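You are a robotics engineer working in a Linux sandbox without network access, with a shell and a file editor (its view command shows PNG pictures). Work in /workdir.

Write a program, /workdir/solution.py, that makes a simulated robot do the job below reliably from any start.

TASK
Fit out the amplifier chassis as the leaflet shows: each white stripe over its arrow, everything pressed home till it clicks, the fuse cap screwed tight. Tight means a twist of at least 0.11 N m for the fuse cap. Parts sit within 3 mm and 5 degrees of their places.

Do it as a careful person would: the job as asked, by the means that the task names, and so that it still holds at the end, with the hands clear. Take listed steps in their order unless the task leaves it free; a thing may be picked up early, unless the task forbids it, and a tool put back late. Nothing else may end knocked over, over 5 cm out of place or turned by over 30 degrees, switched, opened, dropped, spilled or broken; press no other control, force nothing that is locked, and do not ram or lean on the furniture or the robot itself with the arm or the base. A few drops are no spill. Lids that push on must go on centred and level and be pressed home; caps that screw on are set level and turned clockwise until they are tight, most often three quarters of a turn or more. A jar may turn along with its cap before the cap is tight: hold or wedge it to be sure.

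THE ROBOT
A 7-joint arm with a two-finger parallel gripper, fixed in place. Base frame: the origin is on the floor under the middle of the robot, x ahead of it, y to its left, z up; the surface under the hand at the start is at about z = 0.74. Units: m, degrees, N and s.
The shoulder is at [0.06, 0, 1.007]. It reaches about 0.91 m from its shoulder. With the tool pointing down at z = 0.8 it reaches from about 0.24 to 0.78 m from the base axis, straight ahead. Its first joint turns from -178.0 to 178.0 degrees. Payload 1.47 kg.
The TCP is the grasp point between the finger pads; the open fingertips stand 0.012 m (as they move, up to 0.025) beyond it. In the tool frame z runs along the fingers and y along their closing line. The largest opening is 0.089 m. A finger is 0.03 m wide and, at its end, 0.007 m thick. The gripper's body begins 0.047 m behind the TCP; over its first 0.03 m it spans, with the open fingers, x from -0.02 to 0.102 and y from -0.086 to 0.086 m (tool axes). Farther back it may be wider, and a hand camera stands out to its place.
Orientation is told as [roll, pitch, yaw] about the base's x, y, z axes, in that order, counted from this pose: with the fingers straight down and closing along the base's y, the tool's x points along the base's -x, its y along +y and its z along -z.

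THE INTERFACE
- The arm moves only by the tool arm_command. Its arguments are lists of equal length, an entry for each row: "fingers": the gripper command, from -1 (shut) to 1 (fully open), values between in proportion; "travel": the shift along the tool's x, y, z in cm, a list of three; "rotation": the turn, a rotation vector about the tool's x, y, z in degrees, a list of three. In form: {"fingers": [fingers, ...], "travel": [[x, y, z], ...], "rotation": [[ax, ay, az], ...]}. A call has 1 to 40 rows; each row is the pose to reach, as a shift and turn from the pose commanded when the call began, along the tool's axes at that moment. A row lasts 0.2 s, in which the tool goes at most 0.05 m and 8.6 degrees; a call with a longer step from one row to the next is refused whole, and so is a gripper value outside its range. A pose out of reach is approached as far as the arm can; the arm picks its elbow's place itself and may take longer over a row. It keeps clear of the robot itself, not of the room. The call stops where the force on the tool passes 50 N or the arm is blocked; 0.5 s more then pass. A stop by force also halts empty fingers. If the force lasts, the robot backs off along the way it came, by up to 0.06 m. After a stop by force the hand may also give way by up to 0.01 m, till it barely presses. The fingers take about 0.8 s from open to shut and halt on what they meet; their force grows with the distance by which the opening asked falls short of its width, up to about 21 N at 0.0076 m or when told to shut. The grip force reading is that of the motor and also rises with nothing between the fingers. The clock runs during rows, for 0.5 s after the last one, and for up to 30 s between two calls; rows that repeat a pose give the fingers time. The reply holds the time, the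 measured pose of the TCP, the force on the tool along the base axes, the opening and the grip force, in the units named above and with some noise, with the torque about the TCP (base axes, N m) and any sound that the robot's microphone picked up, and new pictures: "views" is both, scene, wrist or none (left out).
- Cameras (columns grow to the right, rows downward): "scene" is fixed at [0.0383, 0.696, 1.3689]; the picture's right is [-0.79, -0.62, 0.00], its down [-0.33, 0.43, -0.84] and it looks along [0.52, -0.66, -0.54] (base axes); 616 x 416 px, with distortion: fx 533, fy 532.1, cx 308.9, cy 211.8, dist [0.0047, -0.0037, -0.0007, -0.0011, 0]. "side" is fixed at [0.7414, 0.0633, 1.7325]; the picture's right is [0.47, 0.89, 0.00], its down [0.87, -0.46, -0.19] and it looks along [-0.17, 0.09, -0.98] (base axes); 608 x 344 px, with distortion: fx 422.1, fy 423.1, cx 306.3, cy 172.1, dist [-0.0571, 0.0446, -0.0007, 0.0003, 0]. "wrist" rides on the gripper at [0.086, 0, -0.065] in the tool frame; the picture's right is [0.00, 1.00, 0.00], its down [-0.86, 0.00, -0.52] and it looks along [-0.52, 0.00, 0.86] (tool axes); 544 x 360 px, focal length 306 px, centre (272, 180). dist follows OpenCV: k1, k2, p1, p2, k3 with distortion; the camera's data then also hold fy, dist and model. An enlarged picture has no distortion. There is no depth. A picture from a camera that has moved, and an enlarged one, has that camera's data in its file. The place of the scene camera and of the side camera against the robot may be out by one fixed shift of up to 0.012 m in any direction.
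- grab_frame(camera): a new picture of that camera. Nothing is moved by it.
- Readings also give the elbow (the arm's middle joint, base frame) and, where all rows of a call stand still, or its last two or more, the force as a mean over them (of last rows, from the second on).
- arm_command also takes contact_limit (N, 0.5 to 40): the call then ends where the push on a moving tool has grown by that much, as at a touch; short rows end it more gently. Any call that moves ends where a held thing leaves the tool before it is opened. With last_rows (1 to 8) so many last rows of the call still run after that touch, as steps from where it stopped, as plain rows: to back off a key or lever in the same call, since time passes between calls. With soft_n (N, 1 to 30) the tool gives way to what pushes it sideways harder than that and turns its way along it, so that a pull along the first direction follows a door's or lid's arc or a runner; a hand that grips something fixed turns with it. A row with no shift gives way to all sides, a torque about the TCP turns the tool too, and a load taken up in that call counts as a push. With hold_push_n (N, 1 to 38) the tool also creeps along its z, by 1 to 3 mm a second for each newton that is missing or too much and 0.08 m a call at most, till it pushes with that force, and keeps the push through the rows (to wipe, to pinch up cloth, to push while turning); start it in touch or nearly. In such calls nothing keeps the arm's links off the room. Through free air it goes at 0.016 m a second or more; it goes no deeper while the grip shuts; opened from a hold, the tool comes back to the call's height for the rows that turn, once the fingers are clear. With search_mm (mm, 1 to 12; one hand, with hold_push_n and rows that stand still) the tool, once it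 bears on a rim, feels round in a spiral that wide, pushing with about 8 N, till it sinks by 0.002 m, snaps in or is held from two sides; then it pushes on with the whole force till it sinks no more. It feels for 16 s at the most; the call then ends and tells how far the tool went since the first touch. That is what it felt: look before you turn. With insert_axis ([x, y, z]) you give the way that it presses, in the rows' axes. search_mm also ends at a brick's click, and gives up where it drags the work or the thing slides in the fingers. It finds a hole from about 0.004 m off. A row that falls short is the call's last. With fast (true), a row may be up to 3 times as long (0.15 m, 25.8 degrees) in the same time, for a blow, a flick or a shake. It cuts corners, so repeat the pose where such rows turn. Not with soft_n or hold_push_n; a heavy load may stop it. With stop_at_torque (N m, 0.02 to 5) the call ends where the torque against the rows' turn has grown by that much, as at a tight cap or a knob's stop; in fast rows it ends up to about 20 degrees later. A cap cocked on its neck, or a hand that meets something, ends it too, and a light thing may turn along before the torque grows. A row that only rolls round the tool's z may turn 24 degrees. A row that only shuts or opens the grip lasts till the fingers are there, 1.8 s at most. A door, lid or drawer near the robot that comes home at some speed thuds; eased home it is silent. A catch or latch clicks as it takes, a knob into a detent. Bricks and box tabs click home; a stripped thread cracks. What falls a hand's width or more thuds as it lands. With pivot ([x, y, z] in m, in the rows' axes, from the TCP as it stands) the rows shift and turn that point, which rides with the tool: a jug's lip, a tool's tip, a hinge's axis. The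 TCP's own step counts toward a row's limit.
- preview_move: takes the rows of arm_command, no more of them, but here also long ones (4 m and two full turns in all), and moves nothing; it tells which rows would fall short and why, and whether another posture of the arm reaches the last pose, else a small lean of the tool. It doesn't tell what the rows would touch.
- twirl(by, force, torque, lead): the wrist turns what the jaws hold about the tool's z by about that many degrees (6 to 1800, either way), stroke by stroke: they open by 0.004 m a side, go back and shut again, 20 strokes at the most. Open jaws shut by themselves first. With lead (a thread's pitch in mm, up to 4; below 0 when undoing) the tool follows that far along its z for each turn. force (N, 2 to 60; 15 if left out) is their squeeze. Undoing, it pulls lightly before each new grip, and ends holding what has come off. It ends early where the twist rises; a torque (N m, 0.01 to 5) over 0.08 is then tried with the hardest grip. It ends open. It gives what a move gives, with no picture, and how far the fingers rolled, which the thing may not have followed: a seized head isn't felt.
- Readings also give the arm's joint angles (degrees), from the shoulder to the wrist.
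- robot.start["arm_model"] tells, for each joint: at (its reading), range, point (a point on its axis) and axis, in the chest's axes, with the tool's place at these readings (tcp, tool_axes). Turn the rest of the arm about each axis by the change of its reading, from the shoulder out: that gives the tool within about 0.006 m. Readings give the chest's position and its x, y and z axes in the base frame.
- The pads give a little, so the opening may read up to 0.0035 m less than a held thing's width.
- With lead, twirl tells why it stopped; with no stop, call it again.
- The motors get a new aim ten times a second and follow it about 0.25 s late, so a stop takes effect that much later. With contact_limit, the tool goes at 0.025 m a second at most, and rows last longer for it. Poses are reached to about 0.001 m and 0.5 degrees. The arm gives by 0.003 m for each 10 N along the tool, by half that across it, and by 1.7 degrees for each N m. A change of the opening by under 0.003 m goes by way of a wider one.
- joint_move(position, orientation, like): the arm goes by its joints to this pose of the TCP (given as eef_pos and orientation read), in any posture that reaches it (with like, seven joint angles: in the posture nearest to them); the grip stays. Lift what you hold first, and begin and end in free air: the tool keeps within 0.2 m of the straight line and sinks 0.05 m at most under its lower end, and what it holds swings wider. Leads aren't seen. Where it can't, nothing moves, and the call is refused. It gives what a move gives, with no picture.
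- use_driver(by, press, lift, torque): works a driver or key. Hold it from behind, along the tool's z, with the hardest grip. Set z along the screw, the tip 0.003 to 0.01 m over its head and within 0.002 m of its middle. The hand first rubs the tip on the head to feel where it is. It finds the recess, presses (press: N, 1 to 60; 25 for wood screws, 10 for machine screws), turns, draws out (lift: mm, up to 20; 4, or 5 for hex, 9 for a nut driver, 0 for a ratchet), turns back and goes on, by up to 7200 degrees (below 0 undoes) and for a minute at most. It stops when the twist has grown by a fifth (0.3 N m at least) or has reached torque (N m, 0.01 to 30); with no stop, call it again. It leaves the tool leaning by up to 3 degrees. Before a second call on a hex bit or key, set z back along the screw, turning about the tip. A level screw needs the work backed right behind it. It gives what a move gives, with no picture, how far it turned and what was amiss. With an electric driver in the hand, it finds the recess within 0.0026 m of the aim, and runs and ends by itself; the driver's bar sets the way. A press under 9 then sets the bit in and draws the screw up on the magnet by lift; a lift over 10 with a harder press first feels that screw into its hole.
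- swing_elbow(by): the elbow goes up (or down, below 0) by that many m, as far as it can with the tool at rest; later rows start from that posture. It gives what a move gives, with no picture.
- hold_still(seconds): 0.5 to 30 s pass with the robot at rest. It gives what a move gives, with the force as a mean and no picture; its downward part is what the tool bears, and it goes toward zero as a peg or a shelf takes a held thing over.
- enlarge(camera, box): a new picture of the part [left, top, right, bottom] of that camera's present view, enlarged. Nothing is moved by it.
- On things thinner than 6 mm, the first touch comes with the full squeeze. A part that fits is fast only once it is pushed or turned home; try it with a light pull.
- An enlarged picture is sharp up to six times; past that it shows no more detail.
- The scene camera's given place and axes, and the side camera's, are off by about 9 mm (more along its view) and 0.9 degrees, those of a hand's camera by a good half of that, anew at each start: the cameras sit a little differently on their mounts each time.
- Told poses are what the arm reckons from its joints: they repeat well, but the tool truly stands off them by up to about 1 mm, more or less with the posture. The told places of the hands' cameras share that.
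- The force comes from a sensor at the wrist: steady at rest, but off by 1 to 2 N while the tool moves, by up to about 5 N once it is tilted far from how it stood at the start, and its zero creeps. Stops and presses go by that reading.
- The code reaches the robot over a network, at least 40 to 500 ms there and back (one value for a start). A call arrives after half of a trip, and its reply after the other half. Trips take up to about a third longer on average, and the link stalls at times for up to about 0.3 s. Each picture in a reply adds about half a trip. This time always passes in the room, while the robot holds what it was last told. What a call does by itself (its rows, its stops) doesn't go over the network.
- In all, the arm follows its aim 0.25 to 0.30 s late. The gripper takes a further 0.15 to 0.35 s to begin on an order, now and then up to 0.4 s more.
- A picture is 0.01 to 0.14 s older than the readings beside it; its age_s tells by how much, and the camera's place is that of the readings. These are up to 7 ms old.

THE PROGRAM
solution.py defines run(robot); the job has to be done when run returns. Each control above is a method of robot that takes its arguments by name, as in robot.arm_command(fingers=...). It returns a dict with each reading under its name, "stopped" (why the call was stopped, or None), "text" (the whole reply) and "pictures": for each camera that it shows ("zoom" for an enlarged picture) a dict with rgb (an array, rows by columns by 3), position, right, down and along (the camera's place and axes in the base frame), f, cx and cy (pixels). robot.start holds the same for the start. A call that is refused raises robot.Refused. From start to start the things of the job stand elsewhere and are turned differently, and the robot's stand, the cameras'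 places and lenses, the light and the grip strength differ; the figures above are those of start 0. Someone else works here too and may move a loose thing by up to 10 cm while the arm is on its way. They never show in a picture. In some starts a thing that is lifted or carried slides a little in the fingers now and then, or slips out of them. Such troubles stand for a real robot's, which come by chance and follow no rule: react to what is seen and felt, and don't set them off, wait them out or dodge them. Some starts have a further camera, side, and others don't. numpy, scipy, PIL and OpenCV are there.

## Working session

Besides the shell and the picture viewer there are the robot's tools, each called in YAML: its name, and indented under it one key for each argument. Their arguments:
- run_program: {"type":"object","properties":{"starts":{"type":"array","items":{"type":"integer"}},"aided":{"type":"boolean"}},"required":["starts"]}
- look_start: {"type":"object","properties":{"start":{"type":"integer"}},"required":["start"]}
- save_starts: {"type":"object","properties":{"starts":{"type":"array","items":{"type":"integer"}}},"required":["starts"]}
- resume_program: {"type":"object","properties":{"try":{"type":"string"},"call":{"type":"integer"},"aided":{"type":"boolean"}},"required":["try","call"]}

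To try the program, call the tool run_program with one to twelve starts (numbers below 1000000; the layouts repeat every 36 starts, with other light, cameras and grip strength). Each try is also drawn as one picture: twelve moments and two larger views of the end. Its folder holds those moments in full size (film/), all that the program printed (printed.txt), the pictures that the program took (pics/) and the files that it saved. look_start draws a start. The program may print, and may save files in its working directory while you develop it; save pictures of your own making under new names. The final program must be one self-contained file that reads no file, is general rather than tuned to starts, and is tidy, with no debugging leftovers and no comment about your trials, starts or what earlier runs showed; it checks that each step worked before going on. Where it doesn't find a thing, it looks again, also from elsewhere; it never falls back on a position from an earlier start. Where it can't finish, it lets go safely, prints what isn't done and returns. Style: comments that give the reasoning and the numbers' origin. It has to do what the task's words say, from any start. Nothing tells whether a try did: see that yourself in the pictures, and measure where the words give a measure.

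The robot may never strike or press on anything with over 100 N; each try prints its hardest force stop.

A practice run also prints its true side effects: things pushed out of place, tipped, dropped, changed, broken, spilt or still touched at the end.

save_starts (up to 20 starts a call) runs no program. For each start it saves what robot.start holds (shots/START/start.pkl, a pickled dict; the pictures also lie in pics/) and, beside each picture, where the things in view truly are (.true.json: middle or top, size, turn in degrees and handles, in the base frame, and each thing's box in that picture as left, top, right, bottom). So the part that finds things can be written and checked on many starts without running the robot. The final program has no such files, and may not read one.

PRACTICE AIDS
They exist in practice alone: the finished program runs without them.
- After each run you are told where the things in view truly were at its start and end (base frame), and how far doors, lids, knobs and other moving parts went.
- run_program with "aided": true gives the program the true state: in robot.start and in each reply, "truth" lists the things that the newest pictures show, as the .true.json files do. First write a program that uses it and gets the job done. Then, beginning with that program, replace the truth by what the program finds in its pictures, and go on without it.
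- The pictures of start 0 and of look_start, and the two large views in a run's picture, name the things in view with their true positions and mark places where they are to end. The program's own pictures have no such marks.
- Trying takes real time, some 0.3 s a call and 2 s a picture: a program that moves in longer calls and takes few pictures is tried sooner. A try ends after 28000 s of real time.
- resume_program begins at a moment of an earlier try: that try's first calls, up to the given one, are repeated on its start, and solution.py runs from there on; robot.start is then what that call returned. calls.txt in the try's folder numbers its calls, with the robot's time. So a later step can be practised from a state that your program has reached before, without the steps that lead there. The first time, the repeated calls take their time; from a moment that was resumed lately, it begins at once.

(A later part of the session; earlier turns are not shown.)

```bash
cd /workdir && cat src/d_part.py src/d_relief.py
```

```text
# ---------------------------------------------------------------- finding parts

def tones(view):
    """Brightness, greenness and warmth of each pixel, as logarithms, so that shade changes only the first."""
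    if view.tones is None:
        red, green, blue = np.log(view.rgb + 6).transpose(2, 0, 1)
        plain = np.dstack([cv2.GaussianBlur((red + green + blue) / 3, (3, 3), 0.6),
                           cv2.GaussianBlur(green - (red + blue) / 2, (5, 5), 1.0),
                           cv2.GaussianBlur(red - blue, (5, 5), 1.0)])
        view.tones = ((plain - view.balance[0]) * view.balance[1]).astype(np.float32)
    return view.tones


def outline(view, kind, where, spacing):
    """Points along the part's visible edges, in its own frame, with their normals in the picture."""
    points, normals = [], []
    scale = view.focal / norm(view.eye - kind.middle(where))
    for shape in kind.shapes:
        pixels = view.project(apply(where, shape))
        loop = cv2.convexHull(pixels.astype(np.float32), returnPoints=False)[:, 0]
        loop = np.r_[loop, loop[0]]
        sides = np.diff(pixels[loop], axis=0)
        way = np.r_[0, np.cumsum(norm(sides, axis=1))]
        stops = np.arange(0, way[-1], spacing * scale)
        points.append(np.column_stack([np.interp(stops, way, column) for column in shape[loop].T]))
        normals.append(unit(sides[np.searchsorted(way, stops, "right") - 1] @ [[0, -1], [1, 0]]))
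    points, normals = np.vstack(points), np.vstack(normals)
    # An edge is hidden where the line from it to the camera runs through the part itself.
    sight = points + np.multiply.outer(np.geomspace(0.001, 0.08, 14), unit(apply(inv(where), view.eye) - points))
    hidden = (norm(sight[..., :2], axis=-1) < kind.radius_at(sight[..., 2]) - 0.0005).any(0)
    return points[~hidden], normals[~hidden]


def nearest_edges(view, points, normals, reach):
    """For each point of the room: the nearest clear edge along its normal, and how clear it is (0 to 1, or NaN)."""
    pixels = view.project(points)
    span = max(reach * view.focal / norm(view.eye - points.mean(0)), 2.0)
    offsets = np.linspace(-span, span, 2 * int(min(span, 10)) + 5)
    line = pixels[:, None] + offsets[:, None] * normals[:, None]
    across, along = normals[:, None] * max(0.8, span / 10), normals[:, None] @ [[0, -1], [1, 0]]
    change = sum(sample(tones(view), line + across + k * along) - sample(tones(view), line - across + k * along)
                 for k in (-1.5, 0, 1.5)) / 3
    # Hue counts for more than brightness, since shadows have edges too.
    contrast = norm(change * (1, 3, 1), axis=-1)
    seen = np.isfinite(contrast[:, len(offsets) // 2]) & (points[:, 2] > view.floor)
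    contrast = np.nan_to_num(contrast, nan=9.0)
    before, at, after = contrast[:, :-2], contrast[:, 1:-1], contrast[:, 2:]
    clear = np.where((at >= before) & (at > after) & (at < 9), at**2 / (at**2 + 0.12**2), 0)
    best = (clear * np.exp(-0.7 * (offsets[1:-1] / span)**2)).argmax(1)
    pick = np.arange(len(points)), best
    shift = offsets[best + 1] + vertex(before[pick], at[pick], after[pick]) * (offsets[1] - offsets[0])
    return pixels + shift[:, None] * normals, np.where(seen, clear[pick], np.nan)


def fit_part(views, kind, guess, doubt, reaches=(6, 4, 3, 2, 1.5, 1)):
    """Pulls the part's outline onto the edges in the pictures. Returns the pose and the share of outline found.

    doubt: how far the guess may be off along its x, y, z (mm) and about them (degrees).
    reaches: how far to look for edges in each round (mm); for a thin part, less.
    """
    centre = pose(kind.length / 2 * UP)

    def placed(x):
        return guess @ centre @ pose(x[..., :3] / 1000, x[..., 3:]) @ inv(centre)

    x, share = np.zeros(6), 0.0
    for reach in np.multiply(reaches, min(1, kind.radius / 0.006)) if views else ():
        nudged = placed(x + np.eye(7, 6, -1) * 0.1)
        slopes, errors, clear, grain = [], [], [], []
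        for view in views:
            points, normals = outline(view, kind, nudged[0], min(0.0025, kind.radius / 3))
            room = apply(nudged, points)
            edges, strength = nearest_edges(view, room[0], normals, reach / 1000)
            millimetres = norm(view.eye - room[0], axis=1) / view.focal * 1000
            gaps = ((edges - view.project(room)) * normals).sum(-1) * millimetres
            slopes.append((gaps[0] - gaps[1:]).T / 0.1)
            errors.append(gaps[0])
            clear.append(strength)
            grain.append(0.25 + 0.6 * millimetres)
        slopes, errors, clear, grain = map(np.concatenate, (slopes, errors, clear, grain))
        step = np.zeros(6)
        for _ in range(5):
            # Neighbouring points share their errors, so each counts as if it were good to 2 mm only.
            weights = np.nan_to_num(clear) / (1 + ((errors - slopes @ step) / (0.4 * grain + reach / 5))**2) / 2**2
            prior = 1 / np.square(doubt)
            step = np.linalg.solve(slopes.T * weights @ slopes + np.diag(prior), slopes.T * weights @ errors - prior * x)
        x = x + step
        share = known_mean(clear * ramp(abs(errors - slopes @ step) / grain, 1.7, 0.8), doubt=5)
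    return placed(x), float(share)


def colour_balance(views, chassis):
    """The offset and gain that make tones the same in any light.

    Afterwards the green mat, which is most of what lies round the chassis, has no greenness and no warmth,
    the white sockets have a brightness of 1, and the black transformers a greenness of -0.11.
    """
    def shown(points):
        values = np.vstack([view.at(apply(chassis, points).reshape(-1, 3), tones(view)) for view in views])
        return values[np.isfinite(values).all(1)]

    around = shown(lattice(0.24, 0.2, 0.01))
    mat = np.median(around, 0)
    for spread in (4, 2, 1, 1):
        mat = np.median(around[norm((around - mat) / (0.3, 0.04, 0.08), axis=1) < spread], 0)
    white = np.median(shown(SOCKETS[:, None] + circle(0.0135, 0, 8)), 0)
    tops = [lattice(0.015, 0.006, 0.003) + (np.add(low, high) / 2 + high[2] / 2 * UP) for low, high in CHASSIS_BOXES[2:4]]
    black = np.median(shown(np.array(tops)), 0)
    return np.array([(white[0] - 1, mat[1], mat[2]), (1, 0.11 / np.clip(mat[1] - black[1], 0.05, 0.16), 1)])


def is_colour(values, colour):
    """How well tones fit a colour (0 to 1; NaN where unknown)."""
    low, high = np.array(COLOURS[colour], np.float32).T
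    beyond = np.maximum(low - values, values - high) / np.float32((0.3, 0.05, 0.15))
    return np.clip(1 - beyond, 0, 1).prod(-1)


def colour_map(views, places, colour):
    """How much of this colour the pictures agree on at these places; steep lines of sight count most."""
    shown = [is_colour(view.at(places, tones(view)), colour) for view in views]
    steep = [unit(view.eye - places)[..., 2]**8 for view in views]
    return known_mean(np.array(shown), np.array(steep), doubt=0.05).astype(np.float32)


def likeness(views, kind, feet, axes):
    """For each of many poses: how well the part's colours show there, and stop at its edges (0 to 1)."""
    sides = [(colour, outline) for colour, outline in kind.bands if colour in COLOURS]
    shown, weights = [], []
    for view in views:
        sight = unit(view.eye - feet - axes * kind.length / 2)
        end_on = (sight * axes).sum(-1)
        facing = unit(sight - end_on[:, None] * axes)
        across = np.cross(axes, facing)

        def share(colour, spots):
            points = [feet + z * axes + x * facing + y * across for z, x, y in spots]
            return is_colour(view.at(np.array(points), tones(view)), colour).mean(0)

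        scores, areas = [], []
        for colour, outline in sides:
            (low, radius), high = outline[0], outline[-1, 0]
            heights = np.linspace(low, high, 9)[[1, 4, 7]]
            spots = [(z, 0.75 * radius, y * radius) for z in heights for y in (-0.65, 0.65)]
            inside = np.maximum(share(colour, spots), share("sheen", spots) * (axes[:, 2] > 0.9) if colour == "black" else 0)
            outside = share(colour, [(z, 0, y * radius) for z in heights[::2] for y in (-1.35, 1.35)])
            scores.append(inside * (1 - 0.6 * outside))
            # A band seen nearly end on is a sliver or hidden; black is hard to tell in a part's own shade.
            areas.append(ramp(abs(end_on), 0.98, 0.6 if colour == "black" else 0.85))
        # A second circle on top is a hole, which shows another colour.
        rim = circle(kind.radius, kind.length if kind.discs else kind.length - 0.005, 8)[:, [2, 0, 1]]
        inside = share(kind.top, rim * (1, 0.68, 0.68))
        outside = share(kind.top, rim[2:7] * (1, 1.35, 1.35))
        if len(kind.discs) > 1:
            outside = np.maximum(outside, share(kind.top, rim[:1] * (1, 0, 0)))
        shown.append(scores + [inside * (1 - 0.6 * outside)])
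        weights.append(areas + [ramp(end_on, 0.5, 0.9)])
    shown, weights = np.array(shown), np.array(weights)
    # Every feature that can be seen has to be there: a geometric mean.
    evidence = np.minimum((weights * np.isfinite(shown)).sum(0), 1.5)
    return np.exp(known_mean(np.log(known_mean(shown, weights) + 0.03), evidence)) * ramp(evidence.sum(0), 0, 1)


def views_of(views, point, count):
    """Pictures that show a point from nearby and from sides as different as may be."""
    near = [view for view in views if view.sees(point, 0.035)] or [view for view in views if view.sees(point)]
    near = sorted(near, key=lambda view: norm(view.eye - point))[:2 * count]
    picked = near[:1]
    while len(picked) < min(count, len(near)):
        picked.append(max(near, key=lambda view: min(norm(view.eye - other.eye) for other in picked)))
    return picked


def pose_doubt(tilt):
    """How far a resting part may be from a first guess; its frame has x up if it lies, z up if it stands."""
    if abs(tilt - 90) > 85:
        return 4, 4, 3, 3, 3, 0.01
    return (3, 4, 4, 12, 4, 0.01) if abs(tilt - 90) < 5 else (6, 6, 6, 12, 12, 0.01)


def search(views, kind, region, rests, allowed):
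    """Likely poses of a part, as (score, pose).

    region: a level grid of places. rests: the (tilt, surface height) pairs to try. allowed: a test of a point.
    Patches of the part's colours give places; colours give the direction; edges give the pose and the verdict.
    """
    step = norm(region[0, 1] - region[0, 0])
    guesses = []
    for tilt, surface in rests:
        upright = tilt % 180 == 0
        marks = [(colour, outline[:, 0].mean()) for colour, outline in kind.bands if colour in COLOURS]
        marks = [(kind.top, kind.length - 0.002)] + marks[:1] if upright else marks[-2:]
        lean = np.radians(tilt)
        axes = heading(np.arange(0, 1 if upright else 360, 12)) * np.sin(lean) + UP * np.cos(lean)
        shifts = lattice(0.4 * kind.radius, 0.4 * kind.radius, kind.radius * (0.1 if upright else 0.2)).reshape(-1, 1, 3)
        for colour, height in marks:
            places = region + (surface + kind.foot_height(tilt) + height * np.cos(lean)) * UP
            patch = colour_map(views, places, colour)
            patch = (cv2.GaussianBlur(patch, None, 0.5 * kind.radius / step)
                     - 0.8 * cv2.GaussianBlur(patch, None, 1.3 * kind.radius / step))
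            for place in list(filter(allowed, places[tuple(peaks(patch - 0.02, 5, 300).T)]))[:25]:
                near = views_of(views, place, 6)
                feet = (place + shifts - height * axes).reshape(-1, 3)
                tried = np.tile(axes, (len(shifts), 1))
                if near:
                    score = likeness(near, kind, feet, tried)
                    guesses.append((score.max(), frame(feet[score.argmax()], tried[score.argmax()], (0.01, 0, 1)), tilt))
    found = []
    for score, guess, tilt in sorted(guesses, key=lambda entry: -entry[0]):
        if score > 0.2 and len(found) < 20 and all(norm(guess[:3, 3] - where[:3, 3]) > 0.003 for _, where in found):
            near = views_of(views, kind.middle(guess), 6)
            # A second round lets a fit that has started off badly go on from where it got to.
            found.append(examine(near, kind, examine(near, kind, guess, pose_doubt(tilt))[1], pose_doubt(tilt)))
    return found


def examine(views, kind, guess, doubt):
    """Fits a part to pictures, and scores the outcome by edges and colours together (0 to 1)."""
    if not views:
        return 0.0, guess
    where, edges = fit_part(views, kind, guess, doubt)
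    return edges * np.sqrt(likeness(views, kind, where[None, :3, 3], where[None, :3, 2])[0]), where


def bore_at_foot(views, where):
    """Above 0 if the cap's foot shows a bore darker than its rim; its outline is the same both ways round."""
    middle, rim = (np.array([view.at(apply(where, circle(radius, 0)), tones(view))[:, 0] for view in views]).mean(1)
                   for radius in (0.003, 0.01))
    facing = [unit(where[:3, 3] - view.eye) @ where[:3, 2] for view in views]
    # The bore was measured to be darker by 0.9 and more, the middle of the flat top by 0.1 at the most.
    return known_mean(rim - middle - 0.45, ramp(np.array(facing), 0.2, 0.6))


def read_stripe(view, kind, where):
    """The angle about the part's axis at which its stripe shows, and how clearly (0 for not at all)."""
    # Centring the part on its outline in this very picture keeps the camera's errors out of the angle.
    where, _ = fit_part([view], kind, where, (1, 1, 0.5, 0.5, 0.5, 0.01), (1.5, 1))
    eye = apply(inv(where), view.eye) - kind.stripe.mean() * UP
    # The stripe is 3 mm (10 degrees) wide and stands 0.8 mm proud; it is read at half that height.
    angles = bearing(eye) + np.arange(-80, 80.1, 0.5)
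    places = (kind.radius + 0.0004) * heading(angles) + np.multiply.outer(np.linspace(*kind.stripe, 9), UP)[:, None]
    white = np.log(view.at(apply(where, places)).min(-1) + 10)
    white = np.median(ndimage.uniform_filter1d(np.nan_to_num(white, nan=9), 5), 0)
    # Unlike a highlight, it has a sharp edge on both sides.
    rise, fall = white[16:-16] - white[:-32], white[16:-16] - white[32:]
    ridge = np.minimum(rise, fall) * (white[16:-16] < 6)
    middle = ridge.argmax()
    around = slice(middle, middle + 33)
    level = np.clip((white[around] - max(white[middle], white[middle + 32])) / max(ridge[middle], 0.01), 0.3, 0.7) - 0.3
    angle = (angles[around] * level).sum() / (level.sum() + 1e-9)
    return angle, ridge[middle] * ramp(norm(eye[:2]) / norm(eye), 0.1, 0.3)


# ---------------------------------------------------------------- everything on the table

def relief(views):
    """Points on whatever rises above the table, by stereo between neighbouring pictures taken from above.

    Only edges and print give points; that is enough to keep the hand away from the things that bear them.
    """
    grains = []
    for view in views:
        # Contrast is evened out locally, because the arm's shadow falls elsewhere in each picture.
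        light = cv2.resize(tones(view)[..., 0], None, fx=0.5, fy=0.5, interpolation=cv2.INTER_AREA)
        detail = light - cv2.GaussianBlur(light, (7, 7), 2)
        grains.append(np.nan_to_num(detail / np.sqrt(cv2.blur(detail**2, (3, 3)) + 0.03**2), nan=9))
    size = grains[0].shape[::-1]
    edge = corners((0, 0), size).astype(np.float32)
    # Depths from the floor to 0.15 m under the camera, in steps of under a pixel between next neighbours.
    steps = np.arange(120)
    nearness = np.interp(steps, steps[[0, -1]], (1 / 1.25, 1 / 0.15))
    clouds = []
    for view, grain in zip(views, grains):
        support = np.zeros((len(steps),) + grain.shape, np.float32)
        for i in np.argsort([norm(view.eye - other.eye) for other in views])[1:6]:
            seen = (views[i].project(view.eye + view.rays(2 * edge + 0.5) / nearness[:, None, None]) - 0.5) / 2
            for layer, there in zip(support, seen.astype(np.float32)):
                warped = cv2.warpPerspective(grains[i], cv2.getPerspectiveTransform(there, edge), size, borderValue=9)
                # A neighbour that disagrees counts for nothing, since the point may be hidden from it.
                layer += np.maximum(0.7 - cv2.blur((warped - grain)**2, (5, 5)), 0)
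        best = support.argmax(0).clip(1, len(steps) - 2)
        before, at, after = (np.take_along_axis(support, best[None] + k, 0)[0] for k in (-1, 0, 1))
        rival = (support * (abs(steps[:, None, None] - best) > 3)).max(0)
        sure = (at > 0.8) & (at > rival + 0.35) & (abs(grain) > 0.5) & (grain < 9)
        depth = 1 / np.interp(best + vertex(before, at, after), steps, nearness)
        points = view.eye + view.rays(2 * np.argwhere(sure)[:, ::-1] + 0.5) * depth[sure][:, None]
        # Leads and cloth lie lower than this, and so do most errors of points on the table itself.
        clouds.append(points[points[:, 2] > TABLE + 0.012])
    # A point counts if two more pictures give one within 6 mm of it.
    points = np.vstack(clouds)
    votes = sum(KDTree(cloud).query(points, distance_upper_bound=0.006)[0] < 1 for cloud in clouds)
    points = points[votes >= 3]
    # Stereo puts a halo round things. A point at which the pictures show the bare mat is part of that.
    return points[colour_map(views, points, "mat") < 0.3]


def find_stands(views, region):
    """The two stands, each as its kind and pose."""
    step = norm(region[0, 1] - region[0, 0])
    places = region + (TABLE + STAND_TOP) * UP
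    wood = colour_map(views, places, "wood")
    spots = lattice(0.16, 0.16, step)
    scores = []
    # The floor has the colour of wood too, so there must be none right round the stand.
    for angle in range(0, 180, 3):
        beyond = (abs(apply(spin(-angle), spots)[..., :2]) - STAND_HALF).max(-1)
        inside, outside = beyond < 0, (beyond > 0.004) & (beyond < 0.02)
        scores.append(cv2.filter2D(wood, -1, inside / inside.sum() - outside / outside.sum()))
    score, angle = np.max(scores, 0), 3 * np.argmax(scores, 0)
    stands = []
    for peak in map(tuple, peaks(score - 0.3, int(0.1 / step), 4)):
        near, fits = views_of(views, places[peak], 8), []
        for kind, turn in ((PLAIN_STAND, 0), (FUSE_STAND, 0), (FUSE_STAND, 180)):
            guess = pose(places[peak], (angle[peak] + turn) * UP)
            where, share = fit_part(near, kind, guess, (5, 5, 0.1, 0.01, 0.01, 3))
            fits.append((share * score[peak], kind, where))
        stands.append(best_of(fits))
    return [(kind, where) for share, kind, where in sorted(stands, key=lambda entry: -entry[0])[:2] if share > 0.15]


def leaflet(points):
    """Points all over the leaflet, an A3 card that leans at 60 degrees; its top lies beyond the survey's sight."""
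    points = points[points[:, 2] > TABLE + 0.07][::3]
    best = points[:0]
    for slope in pose(TABLE * UP) @ spin(np.arange(360)) @ pose(turn=(0, -60, 0)):
        # The slope's x runs up the card, so the points on the card share their z.
        local = apply(inv(slope), points)
        layer = np.bincount((local[:, 2] / 0.008 + 400).astype(int), minlength=1).argmax()
        on = local[abs(local[:, 2] / 0.008 + 399.5 - layer) < 0.7]
        if len(on) > max(len(best), 60):
            best, card = on, slope
    if not len(best):
        return best
    (left, right), depth = np.percentile(best[:, 1], (1, 99)), np.median(best[:, 2])
    # Its upper part is added, from 0.1 m up the card to a little beyond its edges.
    middle = (0.21 - depth / np.tan(np.radians(60)), (left + right) / 2, depth)
    return apply(card, lattice(0.11, (right - left) / 2 + 0.01, 0.003).reshape(-1, 3) + middle)
```

```bash
cd /workdir && cat src/e_arm.py src/f_plan.py
```

```text
# ---------------------------------------------------------------- the arm

class Setback(Exception):
    """A step did not work out; the job goes on from whatever is seen then."""


class Lost(Setback):
    """Something is not where it was thought to be, so the bench has to be surveyed anew."""


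SHOULDER = np.array([0.06, 0, 1.007])
HAND_DOWN = np.diag([-1.0, 1, -1, 1])
# A row may go 0.05 m and 8.6 degrees; these leave room for rounding.
ROW_SHIFT, ROW_TURN = 0.047, 8.2


class Kinematics:
    """The arm as robot.start describes it, for whole stacks of poses. Joint angles are in degrees."""

    def __init__(self, start):
        model = start["arm_model"]
        self.at, self.limits = np.array(model["at"]), np.transpose(model["range"])
        self.points = np.add(model["point"], start["chest position"])
        self.axes = unit(model["axis"])
        self.tool = frame(np.add(model["tcp"], start["chest position"]), model["tool_axes"][2], model["tool_axes"][0])

    def forward(self, joints):
        """The tool's poses, and a point on each joint's axis with that axis."""
        T, points, axes = np.tile(np.eye(4), (len(joints), 1, 1)), [], []
        for angle, point, axis in zip((joints - self.at).T, self.points, self.axes):
            points.append(T[:, :3, :3] @ point + T[:, :3, 3])
            axes.append(T[:, :3, :3] @ axis)
            T = T @ pose(point, np.outer(angle, axis))
            T[:, :3, 3] -= T[:, :3, :3] @ point
        return T @ self.tool, np.stack(points, 1), np.stack(axes, 1)

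    def solve(self, goals, near=None):
        """Joint angles for these poses, close to a given posture or else with the elbow up; NaN where there are none."""
        joints = np.tile([0.0, 25, 0, 85, 0, 70, 0] if near is None else near, (len(goals), 1))
        if near is None:
            joints[:, 0] = bearing(goals[:, :3, 3] - 0.2 * goals[:, :3, 2] - SHOULDER)
            tools, _, axes = self.forward(joints)
            have, want = tools[:, :3, 0], goals[:, :3, 0]
            joints[:, 6] = np.degrees(np.arctan2((np.cross(have, want) * axes[:, 6]).sum(1), (have * want).sum(1)))
        unsolved = np.arange(len(goals))
        for _ in range(25):
            # Damped least squares, in which a radian counts as 0.25 m. The third joint stays as it is.
            tools, points, axes = self.forward(joints[unsolved])
            twist = np.cross(tools[:, :3, :3], goals[unsolved, :3, :3], axis=1).sum(2) / 2
            error = np.c_[goals[unsolved, :3, 3] - tools[:, :3, 3], 0.25 * twist]
            slopes = np.concatenate([np.cross(axes, tools[:, None, :3, 3] - points), 0.25 * axes], 2)
            slopes[:, 2] = 0
            step = slopes @ np.linalg.solve(slopes.transpose(0, 2, 1) @ slopes + 1e-4 * np.eye(6), error[..., None])
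            step = np.degrees(step[..., 0])
            joints[unsolved] += step * 25 / np.maximum(abs(step).max(1, keepdims=True), 25)
            # The elbow is straight at 23 degrees, and must not fold over.
            joints[:, 3] = np.maximum(joints[:, 3], 26)
            unsolved = unsolved[norm(error, axis=1) > 0.0003]
            if not len(unsolved):
                break
        if near is None:
            joints[:, 6] = wrap(joints[:, 6])
        else:
            # Next to a straight wrist, a small move may whirl the joints on both sides of it round.
            whirled = abs(joints - near)[:, [4, 6]].max(1) > 50
            joints[whirled | (abs(joints - joints.clip(*self.limits)).max(1) > 3)] = np.nan
        joints[unsolved] = np.nan
        return joints


def rows_between(a, b):
    """How many rows it takes to get from pose a to pose b."""
    change = inv(a) @ b
    return np.maximum(norm(change[..., :3, 3], axis=-1) / ROW_SHIFT, norm(turn_of(change), axis=-1) / ROW_TURN)


def line(a, b, count):
    """That many evenly spaced poses after a, up to b."""
    change, shares = inv(a) @ b, np.arange(1, count + 1)[:, None] / count
    return a @ pose(shares * change[:3, 3], shares * turn_of(change))


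class Arm:
    """The robot's controls in terms of poses in the base frame."""

    def __init__(self, robot):
        self.robot, self.kinematics = robot, Kinematics(robot.start)
        self.opening, self.clicked = FULL_OPENING, False
        self.note(robot.start)

    def call(self, control, **arguments):
        try:
            return getattr(self.robot, control)(**arguments)
        except self.robot.Refused as refusal:
            raise Setback(f"{control} was refused: {refusal}") from refusal

    def note(self, reply):
        turn = Rotation.from_euler("xyz", reply["orientation"], degrees=True).as_rotvec(degrees=True)
        self.pose = pose(reply["eef_pos"], turn) @ HAND_DOWN
        self.width, self.joints = reply["width"], np.array(reply["joint angles"])
        self.force, self.stopped, self.text = np.array(reply["contact_force"]), reply["stopped"], reply["text"]
        self.clicked |= bool(re.search(r"heard:[^|\n]*(snap|click)", self.text))

    def rows(self, poses):
        """Rows count from the pose last commanded. Counting them from the measured one takes out standing errors."""
        change = inv(self.pose) @ poses
        return dict(fingers=[2 * self.opening / FULL_OPENING - 1] * len(poses),
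                    travel=(100 * change[:, :3, 3]).tolist(), rotation=turn_of(change).tolist())

    def follow(self, legs):
        """Goes along finely spaced paths in as few rows as it can. Tells whether it arrived."""
        rows = []
        for leg in legs:
            way, at = np.r_[0, np.cumsum(rows_between(leg[:-1], leg[1:]))], 0
            while way[at] < way[-1]:
                at = max(at + 1, np.searchsorted(way, way[at] + 0.9) - 1)
                rows.append(leg[at])
            # The arm lags by more than a row: waiting at each corner keeps it from cutting that corner.
            rows += [leg[-1]] if way[-1] > 0.1 else []
        rows, hitches = np.array(rows + [legs[-1][-1]]), 0
        while len(rows) and hitches < 3:
            # The rotation vectors of one call have to stay short of half a turn.
            turned = norm(turn_of(inv(self.pose) @ rows), axis=1) > 160
            count = min(np.r_[turned, True].argmax(), 40)
            self.note(self.call("arm_command", **self.rows(rows[:count])))
            if self.stopped and "short" not in self.text:
                return False
            gaps = rows_between(self.pose, rows[:count])
            arrived = gaps[-1] < 0.2
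            hitches += not arrived
            rows = rows[count:] if arrived else np.r_[line(self.pose, rows[gaps.argmin()], 3), rows[gaps.argmin():]]
            self.raise_elbow()
        return not len(rows)

    def raise_elbow(self):
        """The elbow drifts sideways in long moves, which uses up the last joint's range; this brings it back up."""
        postures = np.r_[self.kinematics.solve(self.pose[None]), [self.joints]]
        wanted, now = self.kinematics.forward(np.nan_to_num(postures))[1][:, 3, 2]
        if abs(postures[0, 6] - postures[1, 6]) > 15 and wanted - now > 0.01:
            self.note(self.call("swing_elbow", by=wanted - now - 0.003))

    def move(self, goal, pace=1.0, via=(), **options):
        """Straight moves at this share of the full speed, each with a row to come to rest. Tells whether it arrived."""
        poses, stops = [], [self.pose, *via, goal]
        for start, end in zip(stops, stops[1:]):
            poses += [*line(start, end, min(int(rows_between(start, end) / pace) + 1, 40 // len(stops[1:]) - 1)), end]
        self.note(self.call("arm_command", **self.rows(np.array(poses)), **options))
        return not self.stopped and rows_between(self.pose, goal) < 0.2

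    def set_opening(self, opening):
        self.opening = float(np.clip(opening, 0, FULL_OPENING))
        self.note(self.call("arm_command", **self.rows(self.pose[None])))

    def screw(self, torque, lead):
        """One clockwise stroke of 150 degrees. Tells whether the twist rose to this torque.

        It begins by winding the open hand back: near the last joint's end the arm would swing its elbow down instead.
        """
        self.move(self.pose @ spin(max(-75 - self.joints[6], -170)))
        self.note(self.call("twirl", by=150, torque=torque, lead=lead))
        self.opening = self.width
        return "rose to the torque" in self.text

    def by_joints(self, goal):
        """Goes to a pose in free air, and into the posture that the kinematics here assume."""
        like = np.nan_to_num(self.kinematics.solve(goal[None])[0]).clip(-170, 170)
        angles = Rotation.from_matrix((goal @ HAND_DOWN)[:3, :3]).as_euler("xyz", degrees=True)
        try:
            self.note(self.call("joint_move", position=goal[:3, 3].tolist(), orientation=angles.tolist(), like=like.tolist()))
        except Setback:
            return False
        return not self.stopped

    def picture(self, point=None, half=0.0):
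        """The hand camera's picture, or the part of it within half (m) of a point, enlarged."""
        if point is None:
            return self.call("grab_frame", camera="wrist")["pictures"]["wrist"]
        lens = self.robot.start["pictures"]["wrist"]
        size, local = np.array(lens["rgb"].shape[1::-1]), apply(inv(self.pose @ CAMERA), point)
        reach = size / 2 * np.clip(half * lens["f"] / local[2] / (size[1] / 2), 1 / 6, 1)
        middle = np.clip(size / 2 + lens["f"] * local[:2] / local[2], reach, size - reach)
        box = np.r_[middle - reach, middle + reach].round().astype(int)
        return self.call("enlarge", camera="wrist", box=box.tolist())["pictures"]["zoom"]


# ---------------------------------------------------------------- planning

class Terrain:
    """The height of all that is in the hand's way, and the same with everything grown sideways by each margin."""

    STEP, HALF = 0.002, 0.7
    MARGINS = (0, 0.002, 0.004, 0.008, 0.012, 0.018)
    # What a pose costs if it clears none of the margins, the first only, and so on. One unit of cost is about as
    # bad as a strained joint; an extra regrasp costs 3.
    COSTS = np.array([np.inf, 7, 3.5, 1.5, 0.6, 0.2, 0])

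    def __init__(self, centre, points):
        self.origin, self.size = centre[:2] - self.HALF, round(2 * self.HALF / self.STEP)
        heights = np.full((self.size, self.size), TABLE, np.float32)
        np.maximum.at(heights, self.cells(points), points[:, 2])
        self.layers = np.dstack([cv2.dilate(heights, disc(margin / self.STEP)) for margin in self.MARGINS])

    def cells(self, points):
        index = ((points[..., :2] - self.origin) / self.STEP).astype(np.int32).clip(0, self.size - 1)
        return index[..., 0], index[..., 1]

    def crowding(self, points, headroom):
        """The cost of each set of points for how near it comes to things. It is as free all the way up from there."""
        return self.COSTS[(self.layers[self.cells(points)] < points[..., 2:] - headroom).all(-2).sum(-1)]

    def hidden(self, eyes, points):
        """For each eye, the share of the points that it cannot see."""
        sight = unit(eyes[:, None] - points)[:, :, None] * np.geomspace(0.012, 0.2, 16)[:, None] + points[:, None]
        return (self.layers[self.cells(sight)][..., 2] > sight[..., 2]).any(-1).mean(-1)


def disc(radius):
    return (norm(lattice(radius, radius, 1), axis=-1) <= radius + 0.3).astype(np.uint8)


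def strain(joints):
    """A cost for postures near the arm's limits, a straight elbow or a straight wrist; infinite beyond them."""
    shoulder, elbow, forearm, wrist, roll = joints[..., 1], joints[..., 3], *abs(np.moveaxis(joints[..., 4:], -1, 0))
    cost = (1.5 * ramp(roll, 110, 165) + 1.5 * ramp(elbow, 155, 174) + ramp(elbow, 50, 26) + 1.5 * ramp(forearm, 55, 110)
            + ramp(wrist, 15, 3) + 2 * ramp(shoulder, -45, -68))
    possible = (roll < 165) & (elbow < 174) & (forearm < 110) & (shoulder > -68) & (joints[..., 5] > -80)
    return np.where(possible, cost, np.inf)


@functools.cache
def grasps_of(kind):
    """Ways to hold a part, as tool poses in its frame, each with a cost for how poorly it holds, and its lean.

    The pads always lie along the part. The hand leans from coming down its axis (0) through square to it (90),
    with the camera on the side of the part's top (above 0) or of its foot.
    """
    tip = fingertip(kind.width)
    pad = box_skin(((-PAD_HALF, kind.width / 2, PAD_BACK), (PAD_HALF, kind.width / 2, tip)), 0.001)
    rest = hand_points(kind.width)
    rest = rest[rest[:, 2] < -0.035]
    enough = min(0.026, 0.85 * np.ptp(kind.grip))
    grasps, costs, leans = [], [], []
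    for lean in [0] + [side * lean for lean in (7, 15, 25, 35, 45, 55, 65, 75, 90, 110, 130) for side in (1, -1)]:
        sin, cos = np.sin(np.radians(lean)), np.cos(np.radians(lean))
        corner, middle = np.array([np.sign(sin * cos) * PAD_HALF, 0, tip]), np.array([0, 0, tip - PAD_HALF])
        full = PAD_HALF * (abs(sin) + abs(cos))
        # How far the pads' foremost corner reaches past the axis. Round a lying part the table limits that.
        for depth in [full] + [0.8 * kind.radius, 0.35 * kind.radius] * (abs(lean) > 30):
            for height in np.arange(kind.grip[0] + 0.0001, kind.grip[1] + 0.013, 0.004 if kind.length < 0.04 else 0.0068):
                anchor = corner + (middle - corner) * depth / full
                grasp = pose(height * UP) @ HAND_DOWN @ pose(turn=(0, lean, 0)) @ pose(-anchor)
                x, _, z = apply(grasp, pad).T
                touching = z[(abs(x) < 0.0007) & (z < kind.grip[1])]
                if len(touching) < 2 or touching.min() < kind.grip[0] or np.ptp(touching) < 0.2 * enough:
                    continue
                # Pads that reach down to a base lie unevenly, across the step between it and the body.
                on_base = kind.keyed and z.min() < BASE[1][0] / 1000 + 0.001
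                if kind.distance(np.eye(4), apply(grasp, rest)).min() > 0.004:
                    grasps.append(grasp)
                    leans.append(lean)
                    costs.append(4 * ramp(np.ptp(touching), enough, 0) + 1.5 * ramp(depth, 0.014, 0.004) + 2.5 * on_base
                                 + 8 * (height - kind.grip[0]) + 0.3 * (lean != 0))
    return np.array(grasps), np.array(costs), np.array(leans)


def leaning(lean):
    """The hand pointing down and by so much towards x, with the camera on that side and the fingers shutting along y."""
    return pose(turn=(0, -lean, 0)) @ spin(180) @ HAND_DOWN


def low_hands(leans, opening):
    """Hands that lean by these angles, each with the lowest edge of its fingertips at the origin."""
    return np.array([leaning(lean) @ pose((PAD_HALF * (lean > 0), 0, -fingertip(opening))) for lean in leans])


# The lower half of a ball a little thicker than the forearm (0.038 m), in points too close for a part to fit between.
UNDERSIDE = np.vstack([circle(0.045 * np.sin(slope), -0.045 * np.cos(slope), count)
                       for slope, count in ((0, 1), (0.4, 6), (0.85, 12), (1.4, 14))])
SPINS = spin(np.arange(0, 360, 15))
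ONE_SPIN = np.r_[0, np.full(len(SPINS) - 1, np.inf)]
# The hand stops at least this high over where it is to grasp or let go, to take a last look.
HOVER = 0.045
# How much wider than a part the fingers open: as a rule, where there is little room, and to let go.
ROOMY, NARROW, RELEASE = 0.012, 0.005, 0.007
# A pick that costs more than this has no room to spare and is poor in other ways too, or has failed before.
AWKWARD = 11


def span(kind, hold):
    """How wide a part is between the pads: its length if it is held by its ends."""
    return kind.length if abs(hold[2, 1]) > 0.9 else kind.width


def off_the_table(kind, holds):
    """Which of these holds keep the fingertips off the table when the part lies on it with its x up."""
    return apply(holds, corners(*finger_boxes(kind.width)[0]))[..., 0].min(1) > -0.85 * kind.radius


def handle_opening(shift):
    """Along the chassis, one finger has only the gap between the transformers to go into."""
    return HANDLE_WIDTH + (0.008 if shift[0] else 0.02)


def hover_over(kind):
    """How high over a grasp the fingertips are clear of a part of this kind, even if it has been moved under them."""
    return max(HOVER, kind.length - 0.02)


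class Planner:
    """Weighs poses and ways of the hand by the room round them and by the arm's posture.

    duds: poses of the hand at which something has gone wrong; those like them are avoided.
    """

    def __init__(self, kinematics, terrain, duds):
        self.kinematics, self.terrain, self.duds = kinematics, terrain, duds

    def crowding(self, tools, joints, body, headroom):
        """The hand (body: points in the tool frame) and the forearm against the terrain."""
        costs = []
        for some in np.array_split(np.arange(len(tools)), len(tools) // 200 + 1):
            _, points, axes = self.kinematics.forward(joints[some])
            # The forearm runs back from the wrist along the fifth joint's axis; the sixth joint's motor lies across it.
            spine = [points[:, 4] - back * axes[:, 4] for back in np.arange(0, 0.25, 0.04)]
            spine += [points[:, 4] + aside * axes[:, 5] for aside in (-0.04, 0.04)] + [(points[:, 4] + points[:, 6]) / 2]
            forearm = [centre[:, None] + UNDERSIDE for centre in spine]
            costs.append(self.terrain.crowding(np.concatenate([apply(tools[some], body)] + forearm, 1), headroom))
        return np.concatenate(costs)

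    def effort(self, tools, opening, hover=HOVER, headroom=0.0015):
        """The cost of coming straight down from hover onto each of these poses; infinite if it cannot be done."""
        shape, tools = tools.shape[:-2], tools.reshape(-1, 4, 4)
        costs, lean = np.full(len(tools), np.inf), 180 - tilt_of(tools)
        tips = np.vstack([corners(*box) for box in finger_boxes(opening)])
        rest = np.flatnonzero(lean < 78)
        rest = rest[np.isfinite(self.terrain.crowding(apply(tools[rest], tips), headroom))]
        if not len(rest):
            return costs.reshape(shape)
        joints = self.kinematics.solve(tools[rest])
        above = self.kinematics.solve(raised(tools[rest], hover))
        costs[rest] = np.maximum(strain(joints), strain(above)) + (lean[rest] / 55)**2
        costs[rest] += sum(3 * (rows_between(dud, tools[rest]) < 1.1) for dud in self.duds)
        fine = np.isfinite(costs[rest])
        costs[rest[fine]] += self.crowding(tools[rest[fine]], joints[fine], hand_points(opening), headroom)
        return costs.reshape(shape)

    def route(self, start, posture, goal, body, floor):
        """The legs of a way: straight up, across by even joint motion, straight down. None if there is no way.

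        posture: the joint angles at the start. floor: a height over which the TCP should keep on the way across.
        """
        lifts = np.array([0, 0.025, 0.05, 0.09, 0.14])
        ups = self.kinematics.solve(raised(start, lifts), posture)
        downs = self.kinematics.solve(raised(goal, lifts), self.kinematics.solve(goal[None])[0])

        def across(up, down, bow, count):
            # A bow draws the arm up and in on the way, to get over or round tall things.
            shares = np.linspace(0, 1, count)[:, None]
            return ups[up] + shares * (downs[down] - ups[up]) + np.sin(np.pi * shares) * bow * np.array([0, -1, 0, 0.6, 0, 0, 0])

        best, choice = np.inf, None
        ways = itertools.product(range(len(lifts)), range(len(lifts)), (0, 8, 20, 40))
        for length, way in sorted((4 * (lifts[way[0]] + lifts[way[1]]) + way[2] / 50, way) for way in ways):
            joints = across(*way, 40)
            if length < best and np.isfinite(joints).all() and joints[:, 3].max() < 176:
                tools = self.kinematics.forward(joints)[0]
                cost = length + 2 * self.crowding(tools, joints, body, 0.005).max() + 40 * max(floor - tools[:, 2, 3].min(), 0)
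                if cost < best:
                    cost += min(2 * self.crowding(tools, joints, body, 0.02).max(), 3)
                    best, choice = min((best, choice), (cost, way), key=lambda entry: entry[0])
        if choice is None:
            return None
        top, end = raised(start, lifts[choice[0]]), raised(goal, lifts[choice[1]])
        middle = self.kinematics.forward(across(*choice, 400))[0]
        return [np.r_[[start], line(start, top, 30)], np.r_[[top], middle[1:-1], [end]], np.r_[[end], line(end, goal, 30)]]

    def vantage(self, start, points, wish):
        """The best pose from which to see these points, or None. wish gives a cost for each direction to the camera."""
        grid = np.meshgrid(np.arange(0, 360, 15), (12, 25, 38, 50), np.arange(0, 360, 30), (0.21, 0.29))
        around, slant, roll, distance = (values.ravel() for values in grid)
        middle = points.mean(0)
        cameras = pose(middle) @ spin(around) @ pose(turn=np.outer(slant, (0, 1, 0))) @ spin(roll) @ raised(HAND_DOWN, distance)
        tools = cameras @ inv(CAMERA)
        costs = (self.effort(tools, FULL_OPENING, 0, 0.02) + wish(-cameras[:, :3, 2]) + rows_between(start, tools) / 25
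                 + 5 * self.terrain.hidden(cameras[:, :3, 3], points) + 6 * distance)
        return tools[costs.argmin()] if np.isfinite(costs).any() else None

    def picks(self, part):
        """All ways to pick a part up: tool poses in its frame, their costs, openings and leans, the cheapest first."""
        grasps, costs, leans = grasps_of(part.kind)
        # Round a lying part, the table leaves the fingers little freedom.
        lying = abs(tilt_of(part.pose) - 90) < 20
        holds = (spin(np.r_[-20:21:10, 160:201:10]) if lying else SPINS)[:, None] @ grasps
        if part.on_its_head:
            # It is taken by its foot and from the side of its x, so that it can be laid down.
            holds = (spin(180 * (leans < 0)) @ part.kind.both_ways(np.eye(4))[1] @ grasps)[None]
            costs = np.where(off_the_table(part.kind, holds[0]), costs, np.inf)
        effort = functools.partial(self.effort, hover=hover_over(part.kind), headroom=0.1 * part.kind.radius)
        roomy = effort(part.pose @ holds, part.kind.width + ROOMY)
        narrow = np.full(roomy.shape, np.inf)
        narrow[roomy > 3] = effort(part.pose @ holds[roomy > 3], part.kind.width + NARROW) + 1.5
        costs, openings = np.minimum(roomy, narrow) + costs, part.kind.width + np.where(roomy <= narrow, ROOMY, NARROW)
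        if part.kind.keyed and part.aligned:
            # The opening reads 1 mm more every 30 degrees from the stripe: held on those edges, a part may turn.
            costs[::2] += 1.2
        if lying and costs.min() > AWKWARD and part.kind.length < FULL_OPENING - 0.004:
            # Where it lies crosswise and far out, the hand can still take it by its two ends and lay it down nearer.
            askew = np.array([0, 0, -5, -5, 5, 5])[:, None]
            ends = pose(part.middle - 0.75 * part.kind.radius * UP) @ spin(bearing(part.pose[:3, 2]) + askew + [[90], [270]] * 3)
            ends = ends @ low_hands(np.arange(0, 63, 2), part.kind.length)
            by_ends = effort(ends, FULL_OPENING) + 4 + abs(askew) / 3
            if by_ends.min() < costs.min():
                holds, costs, leans = inv(part.pose) @ ends, by_ends, 180 - tilt_of(ends[0])
                openings = np.full(costs.shape, FULL_OPENING)
        order = np.unravel_index(np.argsort(costs, None)[:np.isfinite(costs).sum()], costs.shape)
        return holds[order], costs[order], openings[order], leans[order[1]]

    def pick_cost(self, part):
        return min(self.picks(part)[1], default=np.inf)

    def onward(self, kind, seat, places):
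        """For a part that stands in each place, turned by each of the spins: the cost of taking it home from there."""
        grasps, costs, leans = grasps_of(kind)
        few = [np.where(leans == lean, costs, np.inf).argmin() for lean in set(leans[abs(leans) < 50])]
        holds = SPINS[:, None] @ grasps[few]
        finish = self.effort(seat.pose @ holds, kind.width + RELEASE, seat.hover) + costs[few]
        starts = [self.effort(place.pose @ holds, kind.width + ROOMY) for place in places]
        return [np.array([(np.roll(start, -turn, 0) + finish).min() for turn in range(len(SPINS))]) for start in starts]

    def onward_lying(self, kind, goals, places):
        """For a part that lies in each place, turned by each of the spins: the cost of standing it up in one of the goals."""
        grasps, costs, leans = grasps_of(kind)
        holds = spin(180 * (leans < 0)) @ grasps
        clear = off_the_table(kind, holds)
        few = [np.where(clear & (leans == lean), costs, np.inf).argmin() for lean in set(leans[clear & (abs(leans) < 78)])]
        finish = self.effort(np.vstack([goal.poses for goal in goals])[:, None] @ holds[few], kind.width + RELEASE).min(0)
        starts = np.array([place.poses for place in places]).reshape(-1, len(SPINS), 1, 4, 4) @ holds[few]
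        return (self.effort(starts, kind.width + ROOMY, headroom=0.1 * kind.radius) + costs[few] + finish).min(-1)

    def best_move(self, kind, picks, offers):
        """The cheapest pairing of a pick with a place, as (cost, pick's number, place, the part's pose there).

        offers: places, each with a further cost for each of the spins; infinite where that spin will not do.
        """
        holds, costs, _, leans = picks
        # Where the spin is free, the best few picks of each lean are choice enough.
        few = np.array([i for lean in set(leans) for i in np.flatnonzero(leans == lean)[:3]], int)
        best = (np.inf, None, None, None)
        for place, further in sorted(offers, key=lambda offer: offer[1].min()):
            turns = np.flatnonzero(np.isfinite(further))
            tried = few if len(turns) > 1 else np.arange(len(holds))
            tried = tried[costs[tried] + further.min() < best[0]]
            if len(tried) and len(turns):
                tools = place.poses[turns, None] @ holds[tried]
                total = self.effort(tools, span(kind, holds[0]) + RELEASE, place.hover) + costs[tried] + further[turns, None]
                turn, pick = np.unravel_index(total.argmin(), total.shape)
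                if total[turn, pick] < best[0]:
                    best = (total[turn, pick], tried[pick], place, place.poses[turns[turn]])
        return best

    def best_nudge(self, part, beside):
        """How to shift a lying part that cannot be picked up as it lies. beside: a planner that has it in its terrain.

        Returns the cost, the hand's first pose, its opening, how far it goes once shut, and the part's pose then.
        """
        kind, middle, axis = part.kind, part.middle, bearing(part.pose[:3, 2])
        hands, low, options = low_hands((0, 20, 35, 45, 50, 55, 62), 0.015), middle - 0.75 * kind.radius * UP, []
        for turn, flip, draw in itertools.product((20, -20, 40, -40, 55, -55), (0, 180), (0, 0.05)):
            # Wide open fingers that shut on it at a slant turn it into line with their pads, and can then draw it back.
            shift = -draw * heading(axis + turn + flip)
            options.append((pose(low) @ spin(axis + turn + flip) @ hands, FULL_OPENING, shift, turn))
        for way, distance in itertools.product((0, 90, 180, 270), (0.035, 0.07)):
            # Shut fingers push it along, or roll it sideways.
            push, behind = heading(axis + way), 0.02 + (kind.radius if way % 180 else kind.length / 2)
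            starts = pose(low - behind * push) @ spin(axis + np.arange(0, 360, 45))[:, None] @ hands
            options.append((starts.reshape(-1, 4, 4), 0.0, distance * push, 0))
        waist = surface_of(kind)[abs(surface_of(kind)[:, 0]) < 0.0007]
        best = (np.inf, None, None, None, None)
        for starts, opening, shift, turn in options:
            way = pose(middle + np.outer((0.5, 1), shift)) @ spin(np.array([0.5, 1]) * turn) @ pose(-middle) @ part.pose
            travel = shift + 0.012 * unit(shift) * (opening == 0)
            costs = beside.effort(starts, opening) + self.effort(pose(travel) @ starts, min(opening, kind.width + RELEASE))
            cost = costs.min() + min(self.terrain.crowding(apply(way, waist), 0).max(), 12) + abs(turn) / 30 + 15 * norm(shift)
            if cost < best[0]:
                cost += self.pick_cost(Part(kind, way[1]))
                best = min(best, (cost, starts[costs.argmin()], opening, travel, way[1]), key=lambda entry: entry[0])
        return best

    def grips(self, chassis, shift):
        """Ways to take the chassis by its handle, with the fingers shutting along a shift: tool poses in its frame, and costs."""
        grid = np.meshgrid((0, 0.01), (0, 0.01), (0, -6, 6, -11, 11), (0, -12, 12, -25, 25), (0, 180))
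        aside, higher, roll, lean, turn = (values.ravel() for values in grid)
        tips = pose(HANDLE, 90 * UP * bool(shift[0])) @ pose(np.c_[aside, 0 * aside, higher], np.c_[roll, lean, 0 * lean])
        holds = tips @ spin(turn) @ HAND_DOWN @ pose(-fingertip(HANDLE_WIDTH) * UP)
        return holds, self.effort(chassis @ holds, handle_opening(shift)) + 60 * (aside + higher) + abs(roll) / 4 + abs(lean) / 20
```

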